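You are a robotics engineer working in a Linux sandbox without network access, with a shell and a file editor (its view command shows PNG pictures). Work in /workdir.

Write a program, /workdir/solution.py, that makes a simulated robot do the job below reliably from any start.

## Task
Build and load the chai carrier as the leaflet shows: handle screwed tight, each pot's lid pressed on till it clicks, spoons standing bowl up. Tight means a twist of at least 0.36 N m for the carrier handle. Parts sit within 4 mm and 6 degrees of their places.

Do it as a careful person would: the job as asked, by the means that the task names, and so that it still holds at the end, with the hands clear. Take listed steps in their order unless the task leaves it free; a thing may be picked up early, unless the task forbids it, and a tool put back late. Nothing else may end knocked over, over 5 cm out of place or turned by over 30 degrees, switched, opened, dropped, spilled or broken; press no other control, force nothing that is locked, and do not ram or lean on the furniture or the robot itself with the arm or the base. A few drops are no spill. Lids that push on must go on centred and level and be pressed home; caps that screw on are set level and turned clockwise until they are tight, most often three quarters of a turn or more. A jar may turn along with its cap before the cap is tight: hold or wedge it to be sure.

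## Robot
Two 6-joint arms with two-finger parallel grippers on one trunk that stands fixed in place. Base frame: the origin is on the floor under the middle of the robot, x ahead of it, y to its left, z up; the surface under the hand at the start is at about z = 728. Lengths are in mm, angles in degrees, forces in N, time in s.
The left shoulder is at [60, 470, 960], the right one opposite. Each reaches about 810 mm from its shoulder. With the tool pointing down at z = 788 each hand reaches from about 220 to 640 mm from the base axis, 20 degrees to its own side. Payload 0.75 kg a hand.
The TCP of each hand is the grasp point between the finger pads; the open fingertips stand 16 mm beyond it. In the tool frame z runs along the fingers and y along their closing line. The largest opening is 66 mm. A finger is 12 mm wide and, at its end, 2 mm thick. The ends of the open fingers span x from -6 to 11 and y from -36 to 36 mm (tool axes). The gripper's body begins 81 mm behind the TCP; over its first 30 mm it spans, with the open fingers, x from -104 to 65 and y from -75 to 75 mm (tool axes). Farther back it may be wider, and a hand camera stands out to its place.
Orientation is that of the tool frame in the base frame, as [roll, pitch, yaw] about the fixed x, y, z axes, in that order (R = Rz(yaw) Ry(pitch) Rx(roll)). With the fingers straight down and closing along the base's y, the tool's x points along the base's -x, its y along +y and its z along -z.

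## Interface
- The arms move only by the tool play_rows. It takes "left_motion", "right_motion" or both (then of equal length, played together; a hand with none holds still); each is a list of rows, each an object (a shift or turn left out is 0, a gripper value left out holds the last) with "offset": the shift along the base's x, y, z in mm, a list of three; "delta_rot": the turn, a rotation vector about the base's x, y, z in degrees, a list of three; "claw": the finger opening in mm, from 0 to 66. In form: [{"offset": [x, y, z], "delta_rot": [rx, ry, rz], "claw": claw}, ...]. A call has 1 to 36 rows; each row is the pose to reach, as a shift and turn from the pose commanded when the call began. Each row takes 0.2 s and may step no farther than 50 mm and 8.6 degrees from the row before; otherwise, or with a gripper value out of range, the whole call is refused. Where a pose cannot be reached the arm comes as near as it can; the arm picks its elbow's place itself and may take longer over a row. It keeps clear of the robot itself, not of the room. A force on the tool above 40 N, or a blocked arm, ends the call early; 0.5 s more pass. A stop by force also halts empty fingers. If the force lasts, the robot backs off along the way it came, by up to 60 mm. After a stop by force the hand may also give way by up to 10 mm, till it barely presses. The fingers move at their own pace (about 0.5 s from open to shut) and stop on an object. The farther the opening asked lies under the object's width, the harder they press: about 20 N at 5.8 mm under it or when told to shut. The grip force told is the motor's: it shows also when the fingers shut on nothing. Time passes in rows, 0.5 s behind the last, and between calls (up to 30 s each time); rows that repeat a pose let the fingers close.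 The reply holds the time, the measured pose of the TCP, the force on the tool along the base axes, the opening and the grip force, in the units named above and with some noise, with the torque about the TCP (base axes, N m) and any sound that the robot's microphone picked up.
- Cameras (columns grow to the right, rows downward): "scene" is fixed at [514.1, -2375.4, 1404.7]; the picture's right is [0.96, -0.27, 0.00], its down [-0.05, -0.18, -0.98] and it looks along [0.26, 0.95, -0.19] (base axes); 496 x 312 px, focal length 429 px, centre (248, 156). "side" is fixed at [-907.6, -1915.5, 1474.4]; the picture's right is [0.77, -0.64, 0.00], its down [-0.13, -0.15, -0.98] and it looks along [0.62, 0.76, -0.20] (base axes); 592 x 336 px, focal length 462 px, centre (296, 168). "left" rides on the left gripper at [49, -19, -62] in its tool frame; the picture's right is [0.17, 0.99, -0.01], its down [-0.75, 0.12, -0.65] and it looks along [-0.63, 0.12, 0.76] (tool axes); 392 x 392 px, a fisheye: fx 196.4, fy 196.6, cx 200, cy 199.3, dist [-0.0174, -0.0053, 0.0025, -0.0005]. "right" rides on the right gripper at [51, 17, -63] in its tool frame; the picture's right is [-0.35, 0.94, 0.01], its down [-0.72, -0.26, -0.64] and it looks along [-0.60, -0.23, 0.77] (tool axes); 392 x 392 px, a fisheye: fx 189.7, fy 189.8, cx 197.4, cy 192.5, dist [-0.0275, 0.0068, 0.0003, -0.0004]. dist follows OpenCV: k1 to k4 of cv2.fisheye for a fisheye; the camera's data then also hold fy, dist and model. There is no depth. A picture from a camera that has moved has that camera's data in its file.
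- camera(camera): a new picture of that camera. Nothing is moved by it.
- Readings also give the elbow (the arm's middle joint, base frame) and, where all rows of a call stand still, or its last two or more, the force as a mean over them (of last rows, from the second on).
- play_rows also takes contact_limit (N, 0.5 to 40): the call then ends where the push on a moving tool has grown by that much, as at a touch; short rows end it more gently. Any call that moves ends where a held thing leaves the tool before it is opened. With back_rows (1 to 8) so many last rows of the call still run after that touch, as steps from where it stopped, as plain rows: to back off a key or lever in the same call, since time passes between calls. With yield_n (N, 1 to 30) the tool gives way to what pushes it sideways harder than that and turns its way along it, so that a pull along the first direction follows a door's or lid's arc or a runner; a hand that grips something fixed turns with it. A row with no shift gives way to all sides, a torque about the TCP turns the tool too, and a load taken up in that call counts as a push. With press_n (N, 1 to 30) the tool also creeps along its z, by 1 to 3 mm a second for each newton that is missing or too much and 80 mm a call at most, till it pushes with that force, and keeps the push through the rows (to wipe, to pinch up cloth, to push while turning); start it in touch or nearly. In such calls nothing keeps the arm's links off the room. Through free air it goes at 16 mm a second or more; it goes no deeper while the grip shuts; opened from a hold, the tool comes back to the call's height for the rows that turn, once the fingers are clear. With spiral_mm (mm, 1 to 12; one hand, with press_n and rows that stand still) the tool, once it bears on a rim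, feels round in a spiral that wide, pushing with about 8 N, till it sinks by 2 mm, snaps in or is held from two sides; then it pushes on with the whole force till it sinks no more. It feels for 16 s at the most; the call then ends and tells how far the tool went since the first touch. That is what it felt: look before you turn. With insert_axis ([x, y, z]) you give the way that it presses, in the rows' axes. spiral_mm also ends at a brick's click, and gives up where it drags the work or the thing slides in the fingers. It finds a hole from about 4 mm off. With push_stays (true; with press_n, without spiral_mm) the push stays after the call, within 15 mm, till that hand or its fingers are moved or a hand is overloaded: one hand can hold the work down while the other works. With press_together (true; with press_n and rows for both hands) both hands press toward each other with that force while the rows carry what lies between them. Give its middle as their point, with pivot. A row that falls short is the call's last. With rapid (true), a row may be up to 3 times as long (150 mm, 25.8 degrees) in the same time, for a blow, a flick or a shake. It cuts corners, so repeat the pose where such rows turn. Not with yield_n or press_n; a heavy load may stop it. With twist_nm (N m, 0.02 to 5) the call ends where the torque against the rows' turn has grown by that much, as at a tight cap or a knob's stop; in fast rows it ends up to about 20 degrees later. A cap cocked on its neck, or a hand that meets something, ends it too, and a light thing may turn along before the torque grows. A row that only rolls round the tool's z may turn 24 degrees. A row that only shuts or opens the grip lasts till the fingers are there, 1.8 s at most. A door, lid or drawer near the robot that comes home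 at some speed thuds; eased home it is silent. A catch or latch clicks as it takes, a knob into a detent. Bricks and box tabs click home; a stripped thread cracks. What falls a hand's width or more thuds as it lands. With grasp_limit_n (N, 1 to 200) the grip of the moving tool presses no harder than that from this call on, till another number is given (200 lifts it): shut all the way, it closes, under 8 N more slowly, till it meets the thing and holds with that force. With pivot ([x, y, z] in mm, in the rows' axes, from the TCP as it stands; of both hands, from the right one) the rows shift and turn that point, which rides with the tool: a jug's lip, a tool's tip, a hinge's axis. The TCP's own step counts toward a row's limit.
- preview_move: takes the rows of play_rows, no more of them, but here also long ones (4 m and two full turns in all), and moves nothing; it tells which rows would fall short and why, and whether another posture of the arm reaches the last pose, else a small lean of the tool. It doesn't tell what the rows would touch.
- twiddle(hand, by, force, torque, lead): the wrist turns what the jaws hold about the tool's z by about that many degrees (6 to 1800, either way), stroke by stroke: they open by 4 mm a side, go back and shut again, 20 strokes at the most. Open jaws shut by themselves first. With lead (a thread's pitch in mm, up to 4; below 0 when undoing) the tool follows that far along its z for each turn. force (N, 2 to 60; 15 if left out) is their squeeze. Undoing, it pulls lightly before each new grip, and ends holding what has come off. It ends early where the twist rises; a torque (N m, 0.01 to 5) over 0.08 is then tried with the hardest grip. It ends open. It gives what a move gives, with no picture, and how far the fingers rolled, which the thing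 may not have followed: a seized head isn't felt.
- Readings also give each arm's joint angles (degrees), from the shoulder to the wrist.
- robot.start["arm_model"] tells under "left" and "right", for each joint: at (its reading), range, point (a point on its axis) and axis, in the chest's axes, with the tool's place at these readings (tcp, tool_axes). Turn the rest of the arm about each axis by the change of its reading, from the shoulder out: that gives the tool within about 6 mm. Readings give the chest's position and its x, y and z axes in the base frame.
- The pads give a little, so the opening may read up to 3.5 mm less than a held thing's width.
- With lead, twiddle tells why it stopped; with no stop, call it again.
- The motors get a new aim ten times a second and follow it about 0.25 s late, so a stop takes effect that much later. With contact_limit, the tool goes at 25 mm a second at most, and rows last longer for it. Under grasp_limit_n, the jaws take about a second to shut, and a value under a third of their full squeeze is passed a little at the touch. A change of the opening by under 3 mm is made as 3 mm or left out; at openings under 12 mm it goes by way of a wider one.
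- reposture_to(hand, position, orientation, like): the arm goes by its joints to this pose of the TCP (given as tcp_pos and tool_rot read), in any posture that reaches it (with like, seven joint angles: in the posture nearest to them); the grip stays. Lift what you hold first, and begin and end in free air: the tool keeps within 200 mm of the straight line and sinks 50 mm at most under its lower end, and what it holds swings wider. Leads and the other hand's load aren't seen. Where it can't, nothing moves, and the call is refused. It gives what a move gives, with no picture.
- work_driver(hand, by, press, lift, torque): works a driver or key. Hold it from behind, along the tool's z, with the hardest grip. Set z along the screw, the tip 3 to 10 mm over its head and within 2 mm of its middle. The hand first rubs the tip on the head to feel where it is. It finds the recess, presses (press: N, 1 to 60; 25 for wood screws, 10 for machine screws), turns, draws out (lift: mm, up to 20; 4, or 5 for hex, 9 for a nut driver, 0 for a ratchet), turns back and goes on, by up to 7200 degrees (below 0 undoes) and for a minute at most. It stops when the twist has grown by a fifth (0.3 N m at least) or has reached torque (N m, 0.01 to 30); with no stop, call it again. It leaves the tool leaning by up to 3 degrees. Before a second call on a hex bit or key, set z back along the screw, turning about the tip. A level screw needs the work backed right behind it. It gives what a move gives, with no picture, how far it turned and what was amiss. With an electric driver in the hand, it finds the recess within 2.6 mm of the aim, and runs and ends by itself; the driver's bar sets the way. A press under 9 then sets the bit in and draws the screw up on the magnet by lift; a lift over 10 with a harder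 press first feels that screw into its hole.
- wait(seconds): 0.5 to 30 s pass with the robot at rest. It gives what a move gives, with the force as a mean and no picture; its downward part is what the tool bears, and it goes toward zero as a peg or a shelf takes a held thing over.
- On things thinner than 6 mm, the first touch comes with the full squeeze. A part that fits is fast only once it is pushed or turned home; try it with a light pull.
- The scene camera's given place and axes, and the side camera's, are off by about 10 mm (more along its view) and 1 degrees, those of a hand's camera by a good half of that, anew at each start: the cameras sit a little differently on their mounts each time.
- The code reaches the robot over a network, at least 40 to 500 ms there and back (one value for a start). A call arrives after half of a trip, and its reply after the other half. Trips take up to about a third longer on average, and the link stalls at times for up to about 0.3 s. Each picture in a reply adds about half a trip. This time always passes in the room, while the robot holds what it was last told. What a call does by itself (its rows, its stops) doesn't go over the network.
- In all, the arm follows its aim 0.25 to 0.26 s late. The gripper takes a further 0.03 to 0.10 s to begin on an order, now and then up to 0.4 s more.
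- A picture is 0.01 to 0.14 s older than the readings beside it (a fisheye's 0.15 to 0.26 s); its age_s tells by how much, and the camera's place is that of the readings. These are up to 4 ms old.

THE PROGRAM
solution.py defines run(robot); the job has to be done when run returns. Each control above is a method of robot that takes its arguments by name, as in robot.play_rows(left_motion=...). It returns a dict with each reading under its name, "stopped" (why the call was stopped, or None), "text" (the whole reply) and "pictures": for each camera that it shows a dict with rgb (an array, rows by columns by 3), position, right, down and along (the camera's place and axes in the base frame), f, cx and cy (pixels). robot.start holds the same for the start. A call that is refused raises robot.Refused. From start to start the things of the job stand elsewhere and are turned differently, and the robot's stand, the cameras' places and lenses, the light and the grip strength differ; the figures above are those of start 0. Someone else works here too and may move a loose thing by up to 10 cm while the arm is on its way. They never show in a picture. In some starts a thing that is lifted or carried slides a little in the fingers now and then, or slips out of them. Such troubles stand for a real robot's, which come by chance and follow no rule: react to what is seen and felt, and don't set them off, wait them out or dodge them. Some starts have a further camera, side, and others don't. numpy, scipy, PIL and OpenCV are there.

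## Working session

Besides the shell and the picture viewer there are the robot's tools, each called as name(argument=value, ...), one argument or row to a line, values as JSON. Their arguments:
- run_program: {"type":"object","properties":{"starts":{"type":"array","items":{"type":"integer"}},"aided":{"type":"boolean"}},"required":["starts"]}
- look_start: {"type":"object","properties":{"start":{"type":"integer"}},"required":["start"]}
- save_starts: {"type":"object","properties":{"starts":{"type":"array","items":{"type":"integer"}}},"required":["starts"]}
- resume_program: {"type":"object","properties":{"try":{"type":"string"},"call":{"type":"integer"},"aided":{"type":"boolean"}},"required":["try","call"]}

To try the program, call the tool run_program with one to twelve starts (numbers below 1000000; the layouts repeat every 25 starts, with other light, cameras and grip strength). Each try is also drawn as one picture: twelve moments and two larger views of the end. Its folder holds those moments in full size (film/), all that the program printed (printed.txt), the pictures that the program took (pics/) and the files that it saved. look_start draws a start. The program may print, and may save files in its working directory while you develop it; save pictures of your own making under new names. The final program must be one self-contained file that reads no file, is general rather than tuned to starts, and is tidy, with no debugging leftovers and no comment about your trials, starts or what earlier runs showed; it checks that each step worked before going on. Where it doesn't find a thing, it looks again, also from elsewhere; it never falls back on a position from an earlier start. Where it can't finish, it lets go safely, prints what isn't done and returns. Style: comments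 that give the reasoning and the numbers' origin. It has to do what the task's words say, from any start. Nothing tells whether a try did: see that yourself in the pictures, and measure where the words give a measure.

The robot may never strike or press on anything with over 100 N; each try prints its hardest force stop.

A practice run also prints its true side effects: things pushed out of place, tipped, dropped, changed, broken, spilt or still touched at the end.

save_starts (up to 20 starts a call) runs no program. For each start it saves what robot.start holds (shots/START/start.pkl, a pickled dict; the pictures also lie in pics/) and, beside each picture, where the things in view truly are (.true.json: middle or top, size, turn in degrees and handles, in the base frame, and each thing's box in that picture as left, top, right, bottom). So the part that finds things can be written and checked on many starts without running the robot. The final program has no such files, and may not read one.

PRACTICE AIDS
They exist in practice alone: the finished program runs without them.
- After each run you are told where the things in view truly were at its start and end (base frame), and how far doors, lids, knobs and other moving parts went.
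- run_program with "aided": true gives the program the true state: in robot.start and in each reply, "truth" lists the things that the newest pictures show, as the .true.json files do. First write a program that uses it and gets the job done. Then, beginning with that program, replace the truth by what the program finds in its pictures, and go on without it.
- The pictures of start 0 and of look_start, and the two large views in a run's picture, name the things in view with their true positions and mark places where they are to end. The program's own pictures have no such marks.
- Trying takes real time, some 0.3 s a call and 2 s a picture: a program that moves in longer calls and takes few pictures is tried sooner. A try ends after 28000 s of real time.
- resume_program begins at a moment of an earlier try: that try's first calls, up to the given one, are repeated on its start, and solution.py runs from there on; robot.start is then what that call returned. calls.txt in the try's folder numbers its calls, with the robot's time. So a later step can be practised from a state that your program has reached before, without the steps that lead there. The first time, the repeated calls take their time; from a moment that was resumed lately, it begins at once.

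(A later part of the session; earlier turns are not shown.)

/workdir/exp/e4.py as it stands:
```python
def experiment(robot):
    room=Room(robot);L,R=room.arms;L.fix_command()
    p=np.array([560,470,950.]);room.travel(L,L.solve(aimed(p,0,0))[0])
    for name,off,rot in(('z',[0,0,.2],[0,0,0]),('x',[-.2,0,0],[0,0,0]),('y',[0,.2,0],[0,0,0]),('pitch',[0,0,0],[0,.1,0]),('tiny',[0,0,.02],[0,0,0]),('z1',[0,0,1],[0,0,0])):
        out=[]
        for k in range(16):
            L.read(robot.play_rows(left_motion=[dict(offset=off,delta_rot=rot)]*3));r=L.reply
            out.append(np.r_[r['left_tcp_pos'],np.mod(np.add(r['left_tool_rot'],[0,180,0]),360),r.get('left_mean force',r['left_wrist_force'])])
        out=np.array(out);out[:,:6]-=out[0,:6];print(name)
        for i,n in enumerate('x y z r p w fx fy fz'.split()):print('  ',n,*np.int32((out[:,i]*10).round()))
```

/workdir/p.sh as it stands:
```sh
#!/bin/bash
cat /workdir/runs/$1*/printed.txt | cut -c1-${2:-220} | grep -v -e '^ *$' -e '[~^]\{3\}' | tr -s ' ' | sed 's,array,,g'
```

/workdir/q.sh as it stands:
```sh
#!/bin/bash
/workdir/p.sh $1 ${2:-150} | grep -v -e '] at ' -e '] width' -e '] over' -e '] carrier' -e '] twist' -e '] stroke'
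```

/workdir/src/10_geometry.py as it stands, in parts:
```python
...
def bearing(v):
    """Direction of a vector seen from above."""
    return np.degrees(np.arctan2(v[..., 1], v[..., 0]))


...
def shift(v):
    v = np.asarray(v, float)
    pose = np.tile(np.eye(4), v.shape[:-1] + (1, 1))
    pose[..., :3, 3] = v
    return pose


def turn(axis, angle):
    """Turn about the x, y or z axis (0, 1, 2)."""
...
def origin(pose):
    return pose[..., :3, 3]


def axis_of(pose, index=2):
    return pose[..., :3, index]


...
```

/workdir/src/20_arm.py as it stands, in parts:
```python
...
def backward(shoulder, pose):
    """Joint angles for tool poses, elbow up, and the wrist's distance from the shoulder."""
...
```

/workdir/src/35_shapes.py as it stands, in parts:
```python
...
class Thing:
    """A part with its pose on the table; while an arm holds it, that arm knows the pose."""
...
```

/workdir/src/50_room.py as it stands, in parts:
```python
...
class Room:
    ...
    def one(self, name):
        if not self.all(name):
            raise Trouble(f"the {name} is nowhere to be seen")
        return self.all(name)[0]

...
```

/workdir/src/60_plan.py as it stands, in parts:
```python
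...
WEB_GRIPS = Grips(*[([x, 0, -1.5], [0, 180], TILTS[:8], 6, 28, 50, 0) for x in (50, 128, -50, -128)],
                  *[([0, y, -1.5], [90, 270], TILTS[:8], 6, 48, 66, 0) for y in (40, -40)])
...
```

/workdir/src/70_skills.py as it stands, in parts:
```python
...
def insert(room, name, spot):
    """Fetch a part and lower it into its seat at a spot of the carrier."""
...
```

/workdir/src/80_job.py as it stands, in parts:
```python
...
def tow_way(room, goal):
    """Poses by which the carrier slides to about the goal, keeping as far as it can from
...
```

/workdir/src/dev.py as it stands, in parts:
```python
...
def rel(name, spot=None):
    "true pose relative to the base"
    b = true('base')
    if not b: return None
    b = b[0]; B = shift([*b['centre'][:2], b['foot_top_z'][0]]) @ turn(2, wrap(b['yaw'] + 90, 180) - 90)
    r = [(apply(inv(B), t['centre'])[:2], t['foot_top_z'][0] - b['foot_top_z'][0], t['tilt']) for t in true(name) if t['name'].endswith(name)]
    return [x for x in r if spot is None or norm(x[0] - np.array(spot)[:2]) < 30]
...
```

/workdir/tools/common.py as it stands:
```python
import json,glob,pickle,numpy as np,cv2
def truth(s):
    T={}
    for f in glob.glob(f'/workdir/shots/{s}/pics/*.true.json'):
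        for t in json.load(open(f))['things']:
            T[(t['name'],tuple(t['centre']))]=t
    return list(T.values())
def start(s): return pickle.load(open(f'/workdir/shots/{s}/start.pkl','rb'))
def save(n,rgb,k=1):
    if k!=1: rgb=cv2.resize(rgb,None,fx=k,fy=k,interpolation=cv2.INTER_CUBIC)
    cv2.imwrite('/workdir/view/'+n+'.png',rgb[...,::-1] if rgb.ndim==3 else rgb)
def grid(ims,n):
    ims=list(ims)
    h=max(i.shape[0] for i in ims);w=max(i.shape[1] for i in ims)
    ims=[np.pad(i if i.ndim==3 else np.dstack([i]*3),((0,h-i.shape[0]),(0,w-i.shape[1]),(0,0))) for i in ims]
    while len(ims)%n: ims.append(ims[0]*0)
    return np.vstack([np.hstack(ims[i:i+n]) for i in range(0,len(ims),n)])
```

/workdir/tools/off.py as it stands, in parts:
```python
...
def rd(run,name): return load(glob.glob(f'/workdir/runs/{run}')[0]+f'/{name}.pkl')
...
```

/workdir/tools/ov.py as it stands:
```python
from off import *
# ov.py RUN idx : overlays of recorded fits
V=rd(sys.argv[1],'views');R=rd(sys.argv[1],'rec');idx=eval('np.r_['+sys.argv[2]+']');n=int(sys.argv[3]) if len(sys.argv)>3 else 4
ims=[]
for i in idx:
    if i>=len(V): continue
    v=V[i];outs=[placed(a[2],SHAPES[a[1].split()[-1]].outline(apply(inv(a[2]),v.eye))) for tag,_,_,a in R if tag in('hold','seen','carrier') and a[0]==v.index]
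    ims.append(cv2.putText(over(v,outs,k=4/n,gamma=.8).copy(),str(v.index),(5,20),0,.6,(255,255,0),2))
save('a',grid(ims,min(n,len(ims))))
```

```bash
cd /workdir && ./q.sh 037_start2 | head -75; echo; ./q.sh 037_start3 | sed -n 5,75p
```

```text
[47/20] calibration misfit [2.8 1.9 4.3 1.3 3.8 2.1 1.7 1.5 2.2 4.3 3.9 2.4 2.5 1.5 1.3 1.8 3.4 1.7 2.3 3.7]
[84/38] spoon [-22. 0. 6.] 1.52 1.25
[84/38] spoon [22. 0. 6.] 1.69 1.32
[84/38] spoon [ -67.4 -122.7 7.3] 0.58 0.48
[84/38] missing [] []
[84/38] CHECKPOINT 0 clock 157.7
[84/38] PLAN sleeve right False 4.8 28.03 28.0 [ 0.4 0.7 29.8] [311.1 -82.7 729.1]
[89/39] seen sleeve 1.9 [ 0.4 0.9 -0.5 0. -0. 0. ]
[95/40] hold sleeve 0.96 48 [-0.8 0. 0.2 -0. -0. 0. ] 20.6
[98/41] hold sleeve 0.85 48 [-0. 0. 0.1 -0. -0. 0. ] 20.6
[100/41] put [ 0.7 1.5 -0.4]
[103/42] seen sleeve 1.92 [ 1.2 1.3 -0.3 -0. -0. 0. ]
[103/42] PLAN sleeve left True 0.96 14.01 13.77 [ 1.6 0.6 29.5] [546.8 133.4 732.2]
[109/43] seen sleeve 1.85 [-1.3 0.4 -0.5 -0. -0. 0. ]
[114/44] hold sleeve 0.97 37 [-1.3 0.1 0.4 -0. -0. 0. ] 20.8
[116/45] hold sleeve 0.95 37 [-0.2 0. 0.3 -0. -0. 0. ] 20.8
[121/45] enter 1.0 [ 0.1 -0.2 -6.4] [-1.5 2.2 3.8]
[125/45] down True [ 0.6 -0.8 0.6] [(([0., 0.]), 5.0, 0)]
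[128/46] INSPECT sleeve 2.0 1.95 0.58 [ 1.4 -0.7 -0.6] 1.73 [(([0., 0.]), 5.0, 0)]
[128/46] CHECKPOINT 1 clock 263.9
[128/46] PLAN plate left True 0.71 0.0 0.0 [-47.5 0. 4.5] [545.7 133.1 769.9]
[131/47] seen plate 1.96 [-0.1 -0.1 -0.1 -0. -0. -0.1]
[137/48] hold plate 0.91 144 [ 0.1 -0.1 0.1 -0.2 0.1 0.1] 27.0
[140/49] hold plate 0.91 145 [ 0. 0.1 0.1 0.2 -0. 0. ] 27.0
Trouble with the ring plate on the base: the carrier is not where it was.
[140/49] TROUBLE at insert>hover
[143/50] hold plate 0.87 145 [-0. -0.1 -0.1 -0.2 0.1 -0. ] 27.0
[145/50] put [ 0.1 -0.2 -0.3]
[148/51] seen plate 1.94 [ 0.1 -0.1 -0.3 -0. -0. 0.1]
[157/55] looked again []
[157/55] PLAN plate left True 0.74 7.07 7.0 [53.2 -0. 4.2] [546.8 132.4 767.3]
[160/56] seen plate 2.0 [ 0.5 -0.4 -0.5 0. -0. -0.1]
[165/57] hold plate 0.92 126 [ 1.5 -0.2 0. -0.2 -1.9 -0.1] 27.0
[169/58] hold plate 0.9 126 [ 0.1 0.1 -0. 0.2 -0.4 -0. ] 27.0
Trouble with the ring plate on the base: the carrier is not where it was.
[169/58] TROUBLE at insert>hover
[173/59] hold plate 0.93 126 [-0. -0. -0. -0.1 -0.3 0. ] 27.0
[175/59] put [ 0.7 -0.6 -0.1]
[178/60] seen plate 1.97 [ 0.7 -0.7 -0.3 -0. -0. -0. ]
[224/81] looked again []
[224/81] PLAN plate left True 0.89 0.14 0.0 [ -0. -37.5 4.5] [546.6 132.3 767.5]
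[227/82] seen plate 1.91 [ 0.4 0.2 -0.4 0. -0. 0. ]
[235/83] hold plate 0.87 177 [-0.2 -0.1 -0.3 -0. 0.2 0.1] 47.0
[237/84] hold plate 0.91 177 [ 0. -0.1 0. -0. 0.1 -0. ] 47.0
[243/84] enter 1.0 [-1. -0.5 -6.1] [-16.4 12.3 5. ]
[244/84] down True [ 0.4 2. -5.2] [(([ 0., -1.]), 27.0, 10)]
[247/85] INSPECT plate 1.88 1.88 0.62 [-0. -0. 0.] 0.21 [(([0., 0.]), 39.0, 0)]
[247/85] CHECKPOINT 2 clock 479.3
[253/87] tow gap 16.54
[253/87] PLAN rest right True 3.24 7.01 7.0 [-89. 27.6 18.6] [551.8 -5.4 729.1]
[257/88] seen rest 1.76 [ 0.3 0.1 0.1 0. 0. -0.1]
[262/89] hold rest 0.75 94 [ 0.3 0.4 -1.3 0.2 0.3 0.1] 10.9
[264/89] PLAN plate left True 0.35 0.0 0.0 [-130.5 0. 4.5] [345.5 145.1 770.1]
[268/90] seen plate 1.72 [-0.5 0.3 0.1 0. 0. 0. ]
Trouble with the carrier within reach: the carrier's way is out of reach.
[271/90] TROUBLE at bring_near>slide_carrier
[277/91] hold rest 0.71 98 [-0.3 -0.3 1.4 -0. 0.1 0.2] 10.9
[279/91] put [-0. -0. -0.4]
[282/92] seen rest 2.1 [ 0.4 1.1 -1. -0. 0. -0.1]
[286/93] looked again []
[286/93] tow gap 16.07
[286/93] PLAN rest right True 2.51 7.0 7.0 [-89. 25.4 19.2] [535.3 -84.9 729.1]
[290/94] seen rest 2.03 [ 0.1 0.4 -0.3 -0. 0. -0.1]
[295/95] hold rest 0.73 91 [-0.2 -0.3 -0.1 -0. -1.3 -0.3] 10.9
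[297/95] PLAN plate left True 0.38 7.0 7.0 [ 0. -38.2 4.8] [345.5 145.1 770.1]
[301/96] seen plate 1.88 [ 0.4 -0. -0.8 0. 0. -0.1]
[307/96] towed [ 0.2 0.1 -0.6 -0.1 -0.1 -2. ] [([349.0, 144.0, 758.0], 113.0, 0)] [([352.0, -120.0, 745.0], -57.0, 94)]
[316/98] hold rest 0.78 90 [-0.1 -0. -0.5 -0.1 -0. 0.5] 10.9
[318/98] put [ 0.3 1.6 -1.1]
[321/99] seen rest 2.01 [ 0.3 0.7 -1.8 -0. 0.1 -0. ]
[323/99] CHECKPOINT 3 clock 645.8
[323/99] PLAN handle right True 4.44 23.14 70.0 [ 0. 10.3 86.1] [346.3 142.1 775.9]
[326/100] seen handle 1.53 [-0.8 0.4 2.2 -1. -0.7 -1.3]
[335/101] hold handle 0.76 115 [-0.4 -0.1 1.1 0.9 -0.5 -0.2] 9.0
[339/102] hold handle 0.8 116 [ 0.1 0.1 0. -0.8 0. 0.5] 9.0

[84/38] missing [] []
[84/38] CHECKPOINT 0 clock 144.7
[84/38] PLAN sleeve right False 4.88 13.99 14.0 [ 3.1 0.5 28.3] [337.1 30.2 751.9]
[88/39] seen sleeve 1.97 [ 0.4 -0.5 -0.3 -0. -0. -0. ]
[94/40] hold sleeve 0.96 35 [ 0.5 -0.4 0.4 0. 0. -0. ] 19.4
[97/41] hold sleeve 0.88 35 [-0.2 0. 0.7 -0. -0. -0. ] 19.4
[99/41] put [ 0.6 1.7 -1.1]
[102/42] seen sleeve 1.65 [ 0.6 1.6 -0.3 -0. 0. 0. ]
[102/42] PLAN sleeve left True 1.31 21.0 20.74 [ 0.6 1.1 29.7] [548.7 61.4 736.3]
[107/43] seen sleeve 1.62 [ 0.4 1.3 -0.6 0. -0. 0. ]
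[112/44] hold sleeve 0.95 41 [-0.6 0.4 -0.3 -0. -0. 0. ] 19.4
[114/45] hold sleeve 0.93 41 [ 0.1 -0. -0.1 -0. -0. 0. ] 19.4
[116/45] enter 1.0 [ 0.5 -0.4 -6.6] [ 3. -2.6 4.2]
[120/45] down True [ 1.1 -0.6 0.8] [(([1. , 0.1]), 5.0, 0)]
[123/46] INSPECT sleeve 1.95 1.95 0.58 [ 2.1 -1.3 -0.8] 2.46 [(([1. , 0.1]), 5.0, 0)]
[123/46] CHECKPOINT 1 clock 234.7
[123/46] PLAN plate left True 1.11 14.0 14.0 [ -0. -39. 4.9] [548.5 61.2 773. ]
[126/47] seen plate 1.86 [ 0.2 0.1 0. 0. -0. 0. ]
[132/48] hold plate 0.91 157 [-1.1 -0.3 -0.2 -0.1 0. -0.3] 47.0
[134/49] hold plate 0.85 157 [ 0. -0.1 0.1 0. 0.2 0. ] 47.0
[140/49] enter 1.0 [ -2.4 1.5 -11.2] [-8.6 9.1 1.9]
[141/49] down True [-1.5 0.4 0.4] [(([0.9, 1.1]), 38.0, 1)]
[144/50] INSPECT plate 1.81 1.85 0.64 [-0.1 0. 0. ] 0.39 [(([0.9, 1.1]), 39.0, 0)]
[144/50] CHECKPOINT 2 clock 262.1
[149/52] tow gap 19.18
[149/52] PLAN rest right True 2.27 0.04 0.0 [-89. 21.5 19. ] [550.3 -67.4 732.9]
[152/53] seen rest 1.64 [ 1.5 -0.7 0.1 0. -0. -0.1]
[158/54] hold rest 0.79 85 [ 1.1 -0.2 -0.6 0. -0.4 -0. ] 10.8
[159/54] PLAN plate left True 1.5 7.0 7.0 [ 0. -43.2 4.2] [366.4 33.9 773.9]
[164/55] seen plate 1.97 [-0.5 -0. 0.4 -0.1 0. -0.1]
Trouble with the carrier within reach: the carrier's way is out of reach.
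[167/55] TROUBLE at bring_near>slide_carrier
[175/56] hold rest 0.8 85 [ 0. -0. 0.3 -0. -0.3 -0.1] 10.8
[177/56] put [ 0.8 1.1 -0.6]
[180/57] seen rest 1.7 [ 2.1 1.1 -0.1 -0. -0. -0.7]
[184/58] looked again []
[184/58] tow gap 17.3
[184/58] PLAN rest right True 2.07 0.01 0.0 [-89. 21.5 19. ] [518.6 -64.4 732.9]
[189/59] seen rest 1.59 [ 0. -0.1 -0. -0. 0. 0.1]
[195/60] hold rest 0.84 84 [ 0.7 -0.3 0.2 -0.1 -0.5 -0.2] 10.8
[197/60] PLAN plate left True 1.74 7.0 7.0 [ 0. -38.2 4.8] [366.4 33.9 773.9]
[201/61] seen plate 1.8 [ 0.7 0.2 -0.7 0. 0. 0.1]
Trouble with the carrier within reach: the carrier's way is out of reach.
[204/61] TROUBLE at bring_near>slide_carrier
[211/62] hold rest 0.85 83 [ 0. -0.3 0.1 -0.3 0.1 -0.4] 10.8
[213/62] put [ 1.5 3.1 -0.5]
[216/63] seen rest 1.74 [ 2.8 3.3 -0.3 -0. -0. -0.5]
[255/81] looked again []
[255/81] tow gap 17.08
[255/81] PLAN rest right True 2.14 0.0 0.0 [-89. 21.5 19. ] [518.7 -64.2 732.9]
[259/82] seen rest 1.48 [-0. 0.4 -0.2 0. -0. 0.2]
[265/83] hold rest 0.79 85 [ 0.8 -0.3 0. -0. -0.5 -0. ] 10.8
[266/83] PLAN plate left True 2.51 28.0 28.0 [-0. 35. 2.6] [366.4 33.9 773.9]
[271/84] seen plate 1.89 [ 1. -0.4 -0.7 -0.1 0. -0. ]
Trouble with the carrier within reach: the carrier's way is out of reach.
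[275/84] TROUBLE at bring_near>slide_carrier
[283/85] hold rest 0.76 87 [ 0. -0.3 0.6 0.3 -0.2 -0.1] 10.8
[285/85] put [ 0.5 0.1 -1.4]
[288/86] seen rest 1.75 [ 0.8 0.6 -0.2 -0. 0. -0.3]
[329/105] looked again []
[329/105] tow gap 17.07
[329/105] PLAN rest right True 2.12 0.02 0.0 [-89. 21.5 19. ] [518.8 -64. 732.9]
[333/106] seen rest 1.61 [ 0.1 -0.3 -0. -0. -0. -0.1]
[339/107] hold rest 0.82 83 [ 0.2 -0. 0.1 -0. -0.3 -0.4] 10.8
[340/107] PLAN plate left True 2.69 7.0 7.0 [ 0. -43.2 4.2] [366.4 33.9 773.9]
[345/108] seen plate 1.93 [ 0.6 0.1 -0.7 -0.1 0. -0. ]
Trouble with the carrier within reach: the carrier's way is out of reach.
[350/108] TROUBLE at bring_near>slide_carrier
[357/109] hold rest 0.79 84 [-0. -0.1 0.6 0.2 -0.2 0.2] 10.8
[359/109] put [-0.1 -0.6 -1. ]
[362/110] seen rest 1.82 [ 1. -0.3 -0. 0. -0. -0.2]
```

```bash
cd /workdir && ./p.sh 037_start2 | grep "] carrier" | head -20;./p.sh 037_start3 | grep "] carrier" | head -4; ./p.sh 037_start0 | grep "] carrier" | head -5; cd tools; python3 ov.py 037_start2 49,58,84,97,171,176 3; cd ..; cat > /tmp/f.py <<'E'
import sys; sys.path.insert(0,'tools')
from off import *
for n in (2,3):
    _,room=rd(f'037_start{n}','ck_2');b=room.one('base')
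    rest=Thing('rest',shift(room.centre)@turn(2,-90+(12 if n==2 else -2)));room.things.append(rest)
    way,gap=tow_way(room,rest.pose);print(np.c_[origin(way)[:,:2],bearing(axis_of(way,0))][::2].T.round(),gap)
    for g in WEB_GRIPS.poses[[128,130,144,146]]:
        q,far=backward(room.arms[0].shoulder,way@room.one('plate').seat@g);print(far[::3].round(),q[::3,5].round())
E
python3 /tmp/f.py
```

```text
[116/45] carrier 0.9 223 [ 0.1 -0.8 -0.8 -0.4 0. 0. ]
[128/46] carrier 0.91 226 [ 0.2 -0.3 -0.2 -0.2 -0. -0. ]
[140/49] carrier 0.89 35 [ 0.3 0.6 -2.7 -0. -0.1 -0.2]
[151/52] carrier 0.86 315 [ 0.7 1.1 -2.9 -0.3 -0.1 -0. ]
[169/58] carrier 1.0 14 [ 0. -1.8 -2.7 0. -0.1 0.1]
[182/61] carrier 0.83 317 [ 0.1 -0.2 -2.7 -0.3 -0.1 0. ]
[237/84] carrier 0.81 88 [ 0.2 -1.2 0. 0. -0. 0. ]
[247/85] carrier 0.94 240 [-1.7 0. 0.5 -0.1 0.1 -0. ]
[286/93] carrier 0.93 319 [-0.3 -0.5 1.1 0.2 0.1 0.1]
[311/97] carrier 0.88 252 [-1.7 0.6 0.8 0.1 0.1 1.4]
[339/102] carrier 0.87 110 [ 0.8 -0.1 1.7 0. -0. 0. ]
[349/103] carrier 0.87 193 [ 0.5 -0.6 1.4 -0.1 -0.2 0.3]
[559/109] carrier 0.84 276 [ 0.7 0.7 0.4 0.1 0.2 -0.3]
[570/110] carrier 0.94 279 [0.1 0.5 0.3 0.1 0.2 0. ]
[585/113] carrier 0.89 291 [-0.4 -0.2 0.2 0.1 0. -0. ]
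[594/114] carrier 0.89 289 [ 0.6 0.2 0.4 0.1 -0. -0.1]
[607/117] carrier 0.85 233 [ 0.1 -0.9 0.9 0.2 -0.1 0.1]
[618/118] carrier 0.82 272 [-0.2 -0.1 1.2 0.2 -0.1 -0. ]
[633/121] carrier 0.79 257 [-0.7 0.5 0. -0. -0.1 -0.1]
[644/122] carrier 0.84 264 [ 0.1 -0. 0.1 -0.1 -0.1 0. ]
[114/45] carrier 0.9 225 [ 1.1 0.1 -0.9 -0.6 0.2 0.1]
[123/46] carrier 0.78 257 [-0.9 -0.2 -1. -0.3 0.1 0. ]
[134/49] carrier 0.69 137 [ 1.7 2.8 -0.8 -0. 0.2 -0.8]
[144/50] carrier 0.91 251 [-0.6 -1.8 -0.5 -0.2 0.1 0.7]
[101/41] carrier 0.77 154 [-4.3 0.3 -4. -0.2 -0. -0.2]
[113/42] carrier 0.73 193 [-2.6 0.2 -3.4 -0.1 0.2 0. ]
[127/45] carrier 0.21 128 [ 2.6 3.5 -0.8 -0. 0. -0.6]
[145/49] carrier 0.25 342 [-7.2 8.8 -1.3 -0. 0. 0.4]
[[545. 530. 515. 499. 484. 469. 453. 438. 423. 408. 393. 378. 363. 349.]
 [134. 134. 135. 136. 136. 137. 137. 138. 134. 135. 131. 132. 129. 125.]
 [-91. -90. -89. -88. -88. -87. -86. -85. -84. -83. -84. -83. -82. -81.]] 21.183463446485884
[628. 608. 588. 569. 549. 529. 513. 499. 484.] [-32. -35. -37. -38. -41. -44. -47. -49. -53.]
[607. 587. 568. 549. 530. 512. 497. 483. 469.] [-33. -37. -41. -42. -46. -49. -53. -56. -60.]
[624. 604. 584. 565. 545. 526. 510. 495. 481.] [148. 145. 143. 141. 138. 136. 132. 130. 127.]
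[645. 625. 604. 584. 564. 544. 527. 512. 496.] [149. 146. 144. 144. 142. 139. 137. 135. 132.]
[[549. 534. 519. 504. 488. 473. 458. 442. 427. 412. 397. 382. 366.]
 [ 60.  57.  55.  52.  50.  47.  45.  42.  39.  37.  34.  36.  33.]
 [-95. -95. -95. -94. -94. -94. -94. -93. -93. -93. -93. -92. -92.]] 27.043170081489944
[675. 659. 644. 629. 615. 602. 589. 573. 562.] [-33. -35. -37. -39. -41. -43. -45. -47. -50.]
[654. 639. 624. 610. 596. 584. 571. 557. 546.] [-34. -36. -38. -40. -43. -46. -49. -52. -55.]
[671. 655. 640. 625. 611. 598. 585. 570. 558.] [147. 145. 143. 141. 139. 137. 134. 132. 130.]
[692. 676. 660. 645. 631. 616. 603. 587. 575.] [148. 146. 144. 142. 140. 138. 136. 135. 133.]
```

View /workdir/view/a.png

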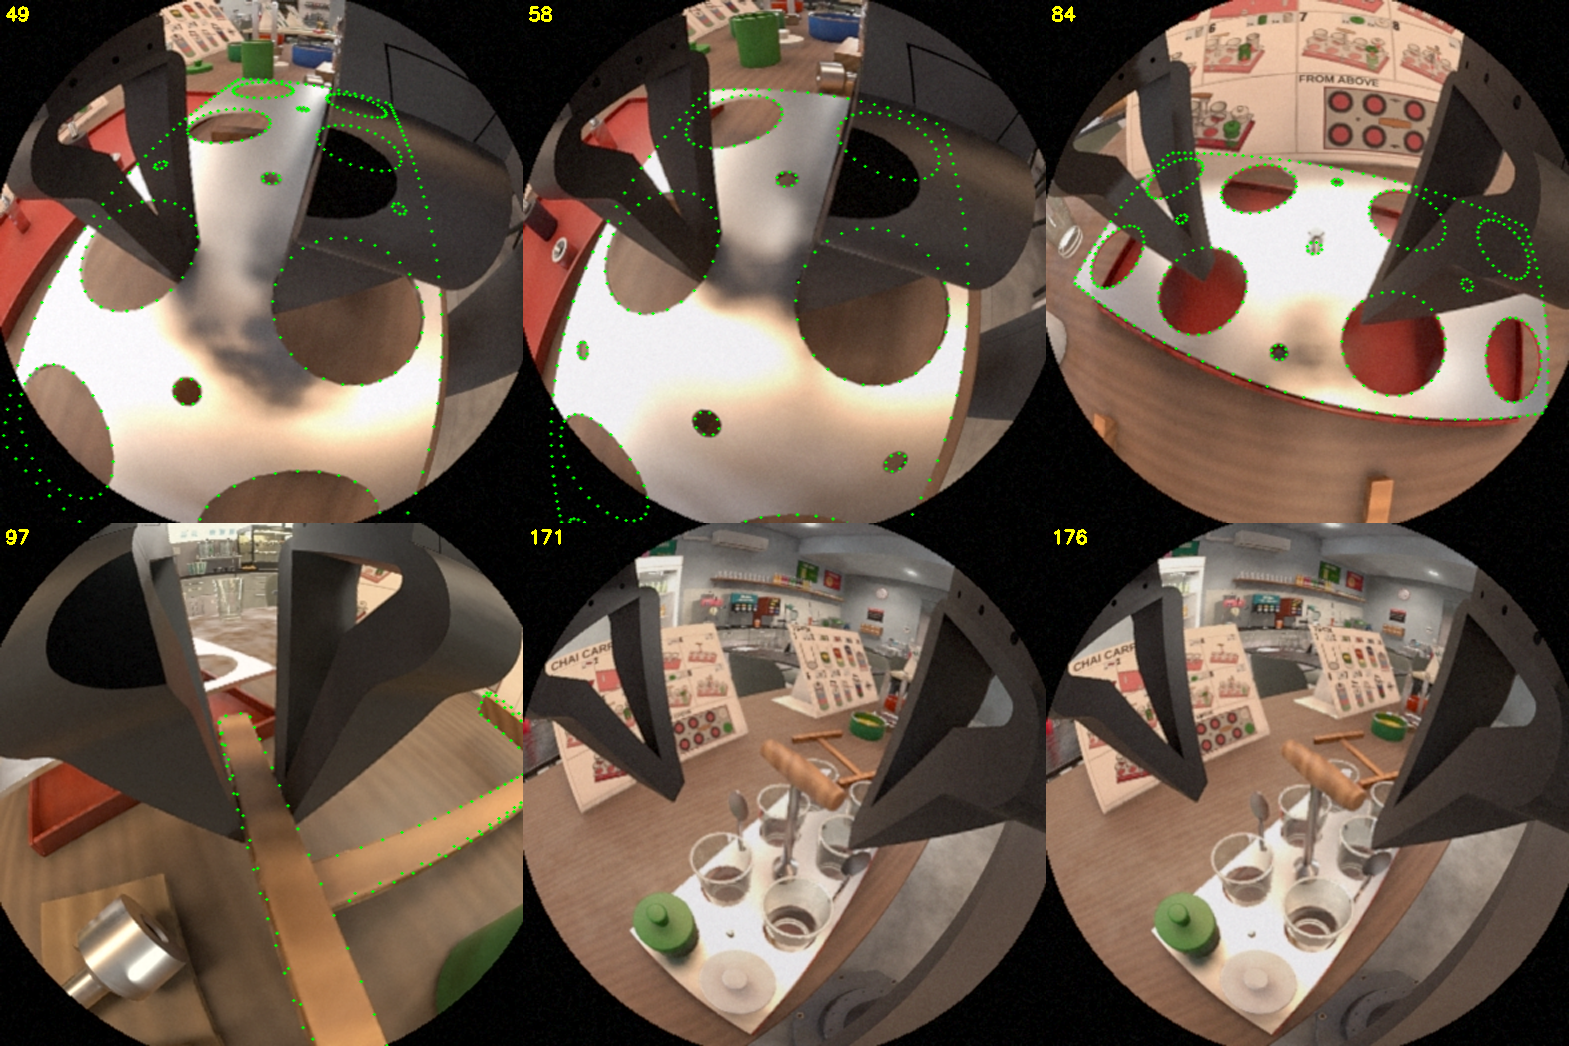

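```bash
cd /workdir && cat > tools/hist.py <<'E'
from off import *
# hist.py RUN name [a b]: true history of a thing
last=None;a,b=map(int,sys.argv[3:5]) if len(sys.argv)>3 else (0,1e9)
for l in rd(sys.argv[1],'log'):
    T=[(t['centre'],t['yaw'],t['tilt'],t['foot_top_z']) for t in l[3].get('truth',[]) if sys.argv[2] in t['name']]
    new=[t for t in T if t not in (last or [])]
    if new and a<=l[0]<=b: print(l[0],l[1],l[3]['clock'],str(new).replace('.0',''),'L',np.round(l[3]['left_tcp_pos']),'R',np.round(l[3]['right_tcp_pos']))
    last=T or last
E
cd tools; python3 hist.py 037_start0 "carrier base"; python3 hist.py 037_start0 "ring plate" 0 135; cd ..;  ./q.sh 037_start2 | sed -n '76,400p' | grep -v -e '] hold' -e '] seen' | cut -c1-130 | head -100
```

```text
1 reposture_to 0.9 [([554, 19, 756], -101, 0, [728, 784])] L [339. 103. 980.] R [ 435. -268.  974.]
107 play_rows 257.9 [([552, 17, 756], -101, 0, [728, 784])] L [ 362.  404. 1014.] R [551.  16. 794.]
108 play_rows 259.8 [([555, 21, 756], -101, 0, [728, 784])] L [ 362.  404. 1014.] R [554.  19. 785.]
109 play_rows 261.7 [([555, 22, 756], -101, 0, [728, 784])] L [ 362.  404. 1014.] R [554.  20. 768.]
125 play_rows 295.9 [([585, 29, 756], -92, 0, [728, 784])] L [533. 121. 801.] R [ 356. -417. 1012.]
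1 reposture_to 0.9 [([339, 1, 746], 92, 0, [744, 747])] L [339. 103. 980.] R [ 435. -268.  974.]
122 play_rows 288.2 [([340, -1, 746], 92, 0, [744, 747])] L [295.  84. 754.] R [ 356. -417. 1012.]
123 play_rows 290.1 [([338, 1, 762], 92, 9, [739, 785])] L [294.  85. 781.] R [ 356. -417. 1012.]
125 play_rows 295.9 [([534, 26, 783], 67, 11, [749, 817])] L [533. 121. 801.] R [ 356. -417. 1012.]
128 play_rows 302.8 [([340, 3, 767], 95, 13, [728, 807])] L [295.  86. 772.] R [ 356. -417. 1012.]
129 play_rows 304.1 [([340, 3, 767], 95, 13, [728, 806])] L [295.  85. 771.] R [ 356. -417. 1012.]
131 play_rows 306.5 [([339, 3, 763], 94, 11, [730, 796])] L [295.  86. 763.] R [ 356. -417. 1012.]
132 play_rows 308.4 [([340, 0, 763], 94, 10, [731, 795])] L [297.  83. 763.] R [ 356. -417. 1012.]
133 play_rows 309.9 [([338, 2, 774], 93, 16, [728, 819])] L [296.  84. 781.] R [ 356. -417. 1012.]
134 play_rows 311.6 [([337, 3, 768], 93, 13, [728, 808])] L [294.  86. 771.] R [ 356. -417. 1012.]
[345/102] enter 1.0 [ 1.2 1.3 -8.2] [-10.2 -11.9 2.8]
[346/102] down True [ 1.2 0.8 -1.7] [(([-0., 0.]), 47.0, 0)]
[349/103] INSPECT handle 1.38 1.74 0.88 [ 1.3 -0.7 -1.3] 0.55 [(([-0., 0.]), 47.0, 0)]
[349/103] CHECKPOINT 4 clock 687.6
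[349/103] PLAN plate right True 0.91 21.0 21.0 [-132.5 -0. 3.2] [346.4 143.6 771.5]
[360/105] bar 1.65 [ 0.7 1.3 43.9] -159.31 [([349.0, 146.0, 848.0], -159.0, 0)]
[541/106] bar 1.87 [ 1.4 -1.2 43.4] 3.76 [([348.0, 146.0, 843.0], -176.0, 0)]
[541/106] CHECKPOINT 5 clock 942.8
[541/106] PLAN glass left True 0.76 14.0 13.98 [ 2.3 -0.8 71.4] [290.8 174.1 734.3]
[564/109] enter 1.0 [ 1. -0.2 -6.1] [ 0.6 -2.3 5. ]
[567/109] down True [ 0.7 -1.4 0.3] []
[570/110] INSPECT glass 1.82 1.84 0.75 [ 1.3 -1.1 0.5] 0.77 []
[570/110] CHECKPOINT 6 clock 1000.0
[570/110] PLAN glass left True 0.85 28.02 28.0 [ 1.7 -1.4 70.8] [363.5 204.6 733.4]
[588/113] enter 1.0 [ 0.2 -0.2 -6.9] [ 1.7 -0.2 4.3]
[591/113] down True [ 1.4 -1.2 0.6] []
[594/114] INSPECT glass 0.76 1.78 0.64 [ 1.7 -2. -0. ] 0.78 []
[594/114] CHECKPOINT 7 clock 1047.5
[594/114] PLAN glass right True 1.81 41.98 42.0 [ 1.6 0.9 73.7] [326.8 82.1 733.6]
[613/117] enter 1.0 [ 0.9 -0.2 -7. ] [2.1 3.3 4. ]
[615/117] down True [0.1 2.2 0.9] [(([-46. , 40.2]), 5.0, 0)]
[618/118] INSPECT glass 1.33 1.69 0.65 [-0.1 2.1 0.7] 1.13 [(([-46. , 40.2]), 5.0, 0)]
[618/118] CHECKPOINT 8 clock 1090.1
[618/118] PLAN glass left True 0.48 14.02 14.0 [ 2.1 1.2 71.4] [401.8 112.5 734.3]
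[638/121] enter 1.0 [ 1.2 -0.6 -6.1] [ 2.5 -2.6 3.2]
[641/121] down True [ 1.4 -1.2 0.1] [(([-47.3, -39.7]), 5.0, 0)]
[644/122] INSPECT glass 1.97 2.19 0.75 [ 1. -1.8 0.4] 0.81 [(([-47.3, -39.7]), 5.0, 0)]
[644/122] CHECKPOINT 9 clock 1134.6
[644/122] PLAN glass left True 0.41 0.03 0.0 [ 2.3 0.9 72. ] [356.9 9.4 733.2]
[664/125] enter 1.0 [ 0.5 1.3 -9. ] [ 2.4 -5.6 2.8]
[666/125] down True [ 1. -0.9 0.2] []
[669/126] INSPECT glass 1.92 2.1 0.71 [ 0.9 -1.1 0. ] 0.14 []
[669/126] CHECKPOINT 10 clock 1178.6
[669/126] PLAN glass left True 0.5 7.02 7.0 [ 2.5 0. 71.7] [430.9 39.3 733.7]
[687/129] enter 1.0 [-1.9 -1.7 -8.2] [ 2.9 -3.3 3. ]
[689/129] down True [ 0.5 -0.2 0.4] []
[692/130] INSPECT glass 2.23 2.23 0.55 [ 0.5 -1. -0.1] 0.4 []
[692/130] CHECKPOINT 11 clock 1216.3
[692/130] PLAN white pot left True 0.45 6.96 7.0 [ 2.6 -0.9 61.7] [260.7 246.2 733.6]
[710/133] enter 1.0 [ 0.7 -0.9 -6.3] [ 2.1 -2.6 4.4]
[713/133] down True [ 0.6 -0.3 -2.1] []
[716/134] INSPECT white pot 1.86 2.48 0.87 [ 0.7 -1.6 -4.2] 1.74 []
[716/134] CHECKPOINT 12 clock 1252.8
[716/134] PLAN green pot right False 3.18 7.01 7.0 [ 1.7 1.4 62.3] [271.7 24.7 729.1]
[733/137] put [-0.6 -0.5 -1. ]
[736/138] PLAN green pot left True 0.49 0.02 0.0 [ 2.2 1.3 62. ] [334.6 277.2 733.8]
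[752/141] enter 1.0 [-0.3 -0. -6.9] [-0.2 -1.8 3.9]
[755/141] down True [ 0.6 -0.4 -1.5] []
[758/142] INSPECT green pot 1.63 2.45 0.71 [-0.4 -0. -2.5] 1.69 []
[758/142] CHECKPOINT 13 clock 1329.5
[758/142] PLAN white lid right False 3.53 0.01 0.0 [ 2.2 1.3 31. ] [281. -40.7 729.1]
[775/145] put [0.2 1.7 0.9]
[778/146] PLAN white lid left True 0.75 0.0 0.0 [ 2.5 -0. 31. ] [260.3 247. 795.6]
[797/149] press 5 [ 2.1 -1.1 1. ] [ 1.3 0.2 11.6] [28. 10. 4.]
[798/149] robot says {'heard': 'snap'}
[798/149] press 10 [ 1.5 -0.4 -0.5] [ 0.3 0.5 16.3] [ 1. -18. -4.]
[799/149] down True [ 1.5 -0.5 -0.6] []
[802/150] INSPECT white lid 1.38 1.46 0.96 [ 0.8 -0.5 -1. ] 0.82 []
[802/150] CHECKPOINT 14 clock 1405.3
[802/150] PLAN green lid right False 4.52 27.97 28.0 [-0.7 -0.4 31.4] [281.1 -40.7 729.1]
[817/153] put [2.8 2.3 1. ]
[820/154] PLAN green lid left True 0.73 0.0 0.0 [ 1.2 -2.2 31. ] [334.2 276.9 795.8]
[840/157] press 5 [ 1.1 -0.1 0.7] [ 0.4 -0.3 16.1] [28. 21. 1.]
[841/157] robot says {'heard': 'snap'}
[841/157] press 10 [ 0.4 0.2 -0.5] [ 2.2 -0.2 19.3] [13. 9. 0.]
[842/157] down True [ 0.2 0.2 -0.5] []
[845/158] INSPECT green lid 1.48 1.64 0.96 [-0.9 0.7 -0.6] 2.74 []
[845/158] CHECKPOINT 15 clock 1481.3
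[845/158] PLAN spoon right True 1.12 21.47 21.0 [-1.2 0. 87.2] [292. 121.5 743.5]
[863/161] enter 1.0 [-0.1 -1.1 -8.4] [0.1 2. 4.4]
[865/161] down True [-0.6 -0.9 -5.5] []
[868/162] INSPECT spoon 0.92 1.26 0.57 [ 1. -0.3 -0.3] 2.22 []
[868/162] CHECKPOINT 16 clock 1526.3
[868/162] PLAN spoon left True 1.83 35.06 35.0 [ 3.7 -0. 86.6] [399.2 164.6 743.8]
[888/165] enter 1.0 [-1. -0.4 -7.3] [2.8 0. 4.6]
[890/165] down True [-1.1 -0.3 -3.5] [(([ 2.8, -59.9]), 5.0, 4)]
[893/166] INSPECT spoon 1.45 1.48 0.4 [-0.4 1. -1.8] 0.85 [(([ 2.8, -59.9]), 5.0, 4)]
[893/166] CHECKPOINT 17 clock 1570.2
[893/166] PLAN rest right True 2.36 0.06 0.0 [-89. -21.5 19. ] [ 546.7 -139.8 729.1]
[910/169] put [ 0.9 0.3 -1. ]
Trouble with the carrier and the plate's rest back in their places: the carrier is not where it was.
[919/171] TROUBLE at put_back
[932/175] looked again []
Trouble with the carrier and the plate's rest back in their places: the carrier's way is out of reach.
[938/176] TROUBLE at put_back>slide_carrier
[980/194] looked again []
Trouble with the carrier and the plate's rest back in their places: the carrier's way is out of reach.
[985/195] TROUBLE at put_back>slide_carrier
[1027/213] looked again []
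[1027/213] PLAN rest right True 2.54 0.07 0.0 [89. 21.5 19. ] [ 546.5 -140. 729.1]
[1041/216] put [3.3 2.6 1.1]
Trouble with the carrier and the plate's rest back in their places: the carrier's way is out of reach.
[1051/218] TROUBLE at put_back>slide_carrier
[1099/239] looked again []
[1099/239] PLAN rest right True 2.49 0.1 0.0 [89. 21.5 19. ] [ 546.7 -139.8 729.1]
[1114/242] put [ 1.1 1.8 -1.6]
Trouble with the carrier and the plate's rest back in their places: the carrier is not where it was.
[1123/244] TROUBLE at put_back
Not done: the carrier and the plate's rest back in their places.
real 1968 cpu 128
```

```bash
cd /workdir && ls runs/037_start2 | grep -v ck_; ls runs/037_start2/film; du -sh runs runs/037_start2; df -h /workdir | tail -1; free -g | head -2; tail -c 600 runs/037_start2/calls.txt; cd tools; python3 hist.py 037_start2 glass 636 1200 | grep "\[[34][09][0-9], 1[01]"
```

```text
calls.txt
film
film.png
log.pkl
pics
printed.txt
rec.pkl
solution.py
views.pkl
00_0s.png
01_65s.png
02_124s.png
03_200s.png
04_308s.png
05_472s.png
06_725s.png
07_941s.png
08_1160s.png
09_1357s.png
10_1669s.png
11_1999s.png
2.0G	runs
/dev/vda        252G  3.8G   78G   5% /
               total        used        free      shared  buff/cache   available
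Mem:               3           0           3           0           0           3
.4 s play_rows
1103 1958.6 s camera
1104 1960.0 s play_rows
1105 1961.1 s play_rows
1106 1963.0 s play_rows
1107 1964.0 s play_rows
1108 1965.4 s play_rows
1109 1967.0 s play_rows
1110 1967.2 s camera
1111 1968.9 s play_rows
1112 1969.1 s camera
1113 1970.8 s play_rows
1114 1972.3 s play_rows
1115 1974.2 s play_rows
1116 1976.1 s play_rows
1117 1976.3 s camera
1118 1981.1 s play_rows
1119 1982.0 s play_rows
1120 1983.1 s play_rows
1121 1988.1 s play_rows
1122 1989.6 s play_rows
1123 1989.8 s camera
1124 1991.1 s play_rows
1125 1993.0 s play_rows
1126 1997.7 s play_rows
1127 1999.4 s play_rows
636 play_rows 1124.1 [([404, 114, 817], 82, 1, [774, 860])] L [408. 115. 841.] R [ 363. -407. 1012.]
638 play_rows 1126.9 [([406, 113, 808], 82, 1, [765, 851])] L [409. 113. 832.] R [ 363. -407. 1012.]
639 play_rows 1128.4 [([405, 112, 797], 82, 1, [754, 840])] L [409. 113. 821.] R [ 363. -407. 1012.]
640 play_rows 1129.9 [([405, 112, 785], 82, 1, [742, 828])] L [409. 113. 810.] R [ 363. -407. 1012.]
641 play_rows 1131.4 [([406, 112, 778], 83, 0, [735, 820])] L [409. 113. 802.] R [ 363. -407. 1012.]Traceback (most recent call last):
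  File "/workdir/tools/hist.py", line 7, in <module>
    if new and a<=l[0]<=b: print(l[0],l[1],l[3]['clock'],str(new).replace('.0',''),'L',np.round(l[3]['left_tcp_pos']),'R',np.round(l[3]['right_tcp_pos']))
                                           ~~~~^^^^^^^^^
KeyError: 'clock'
```

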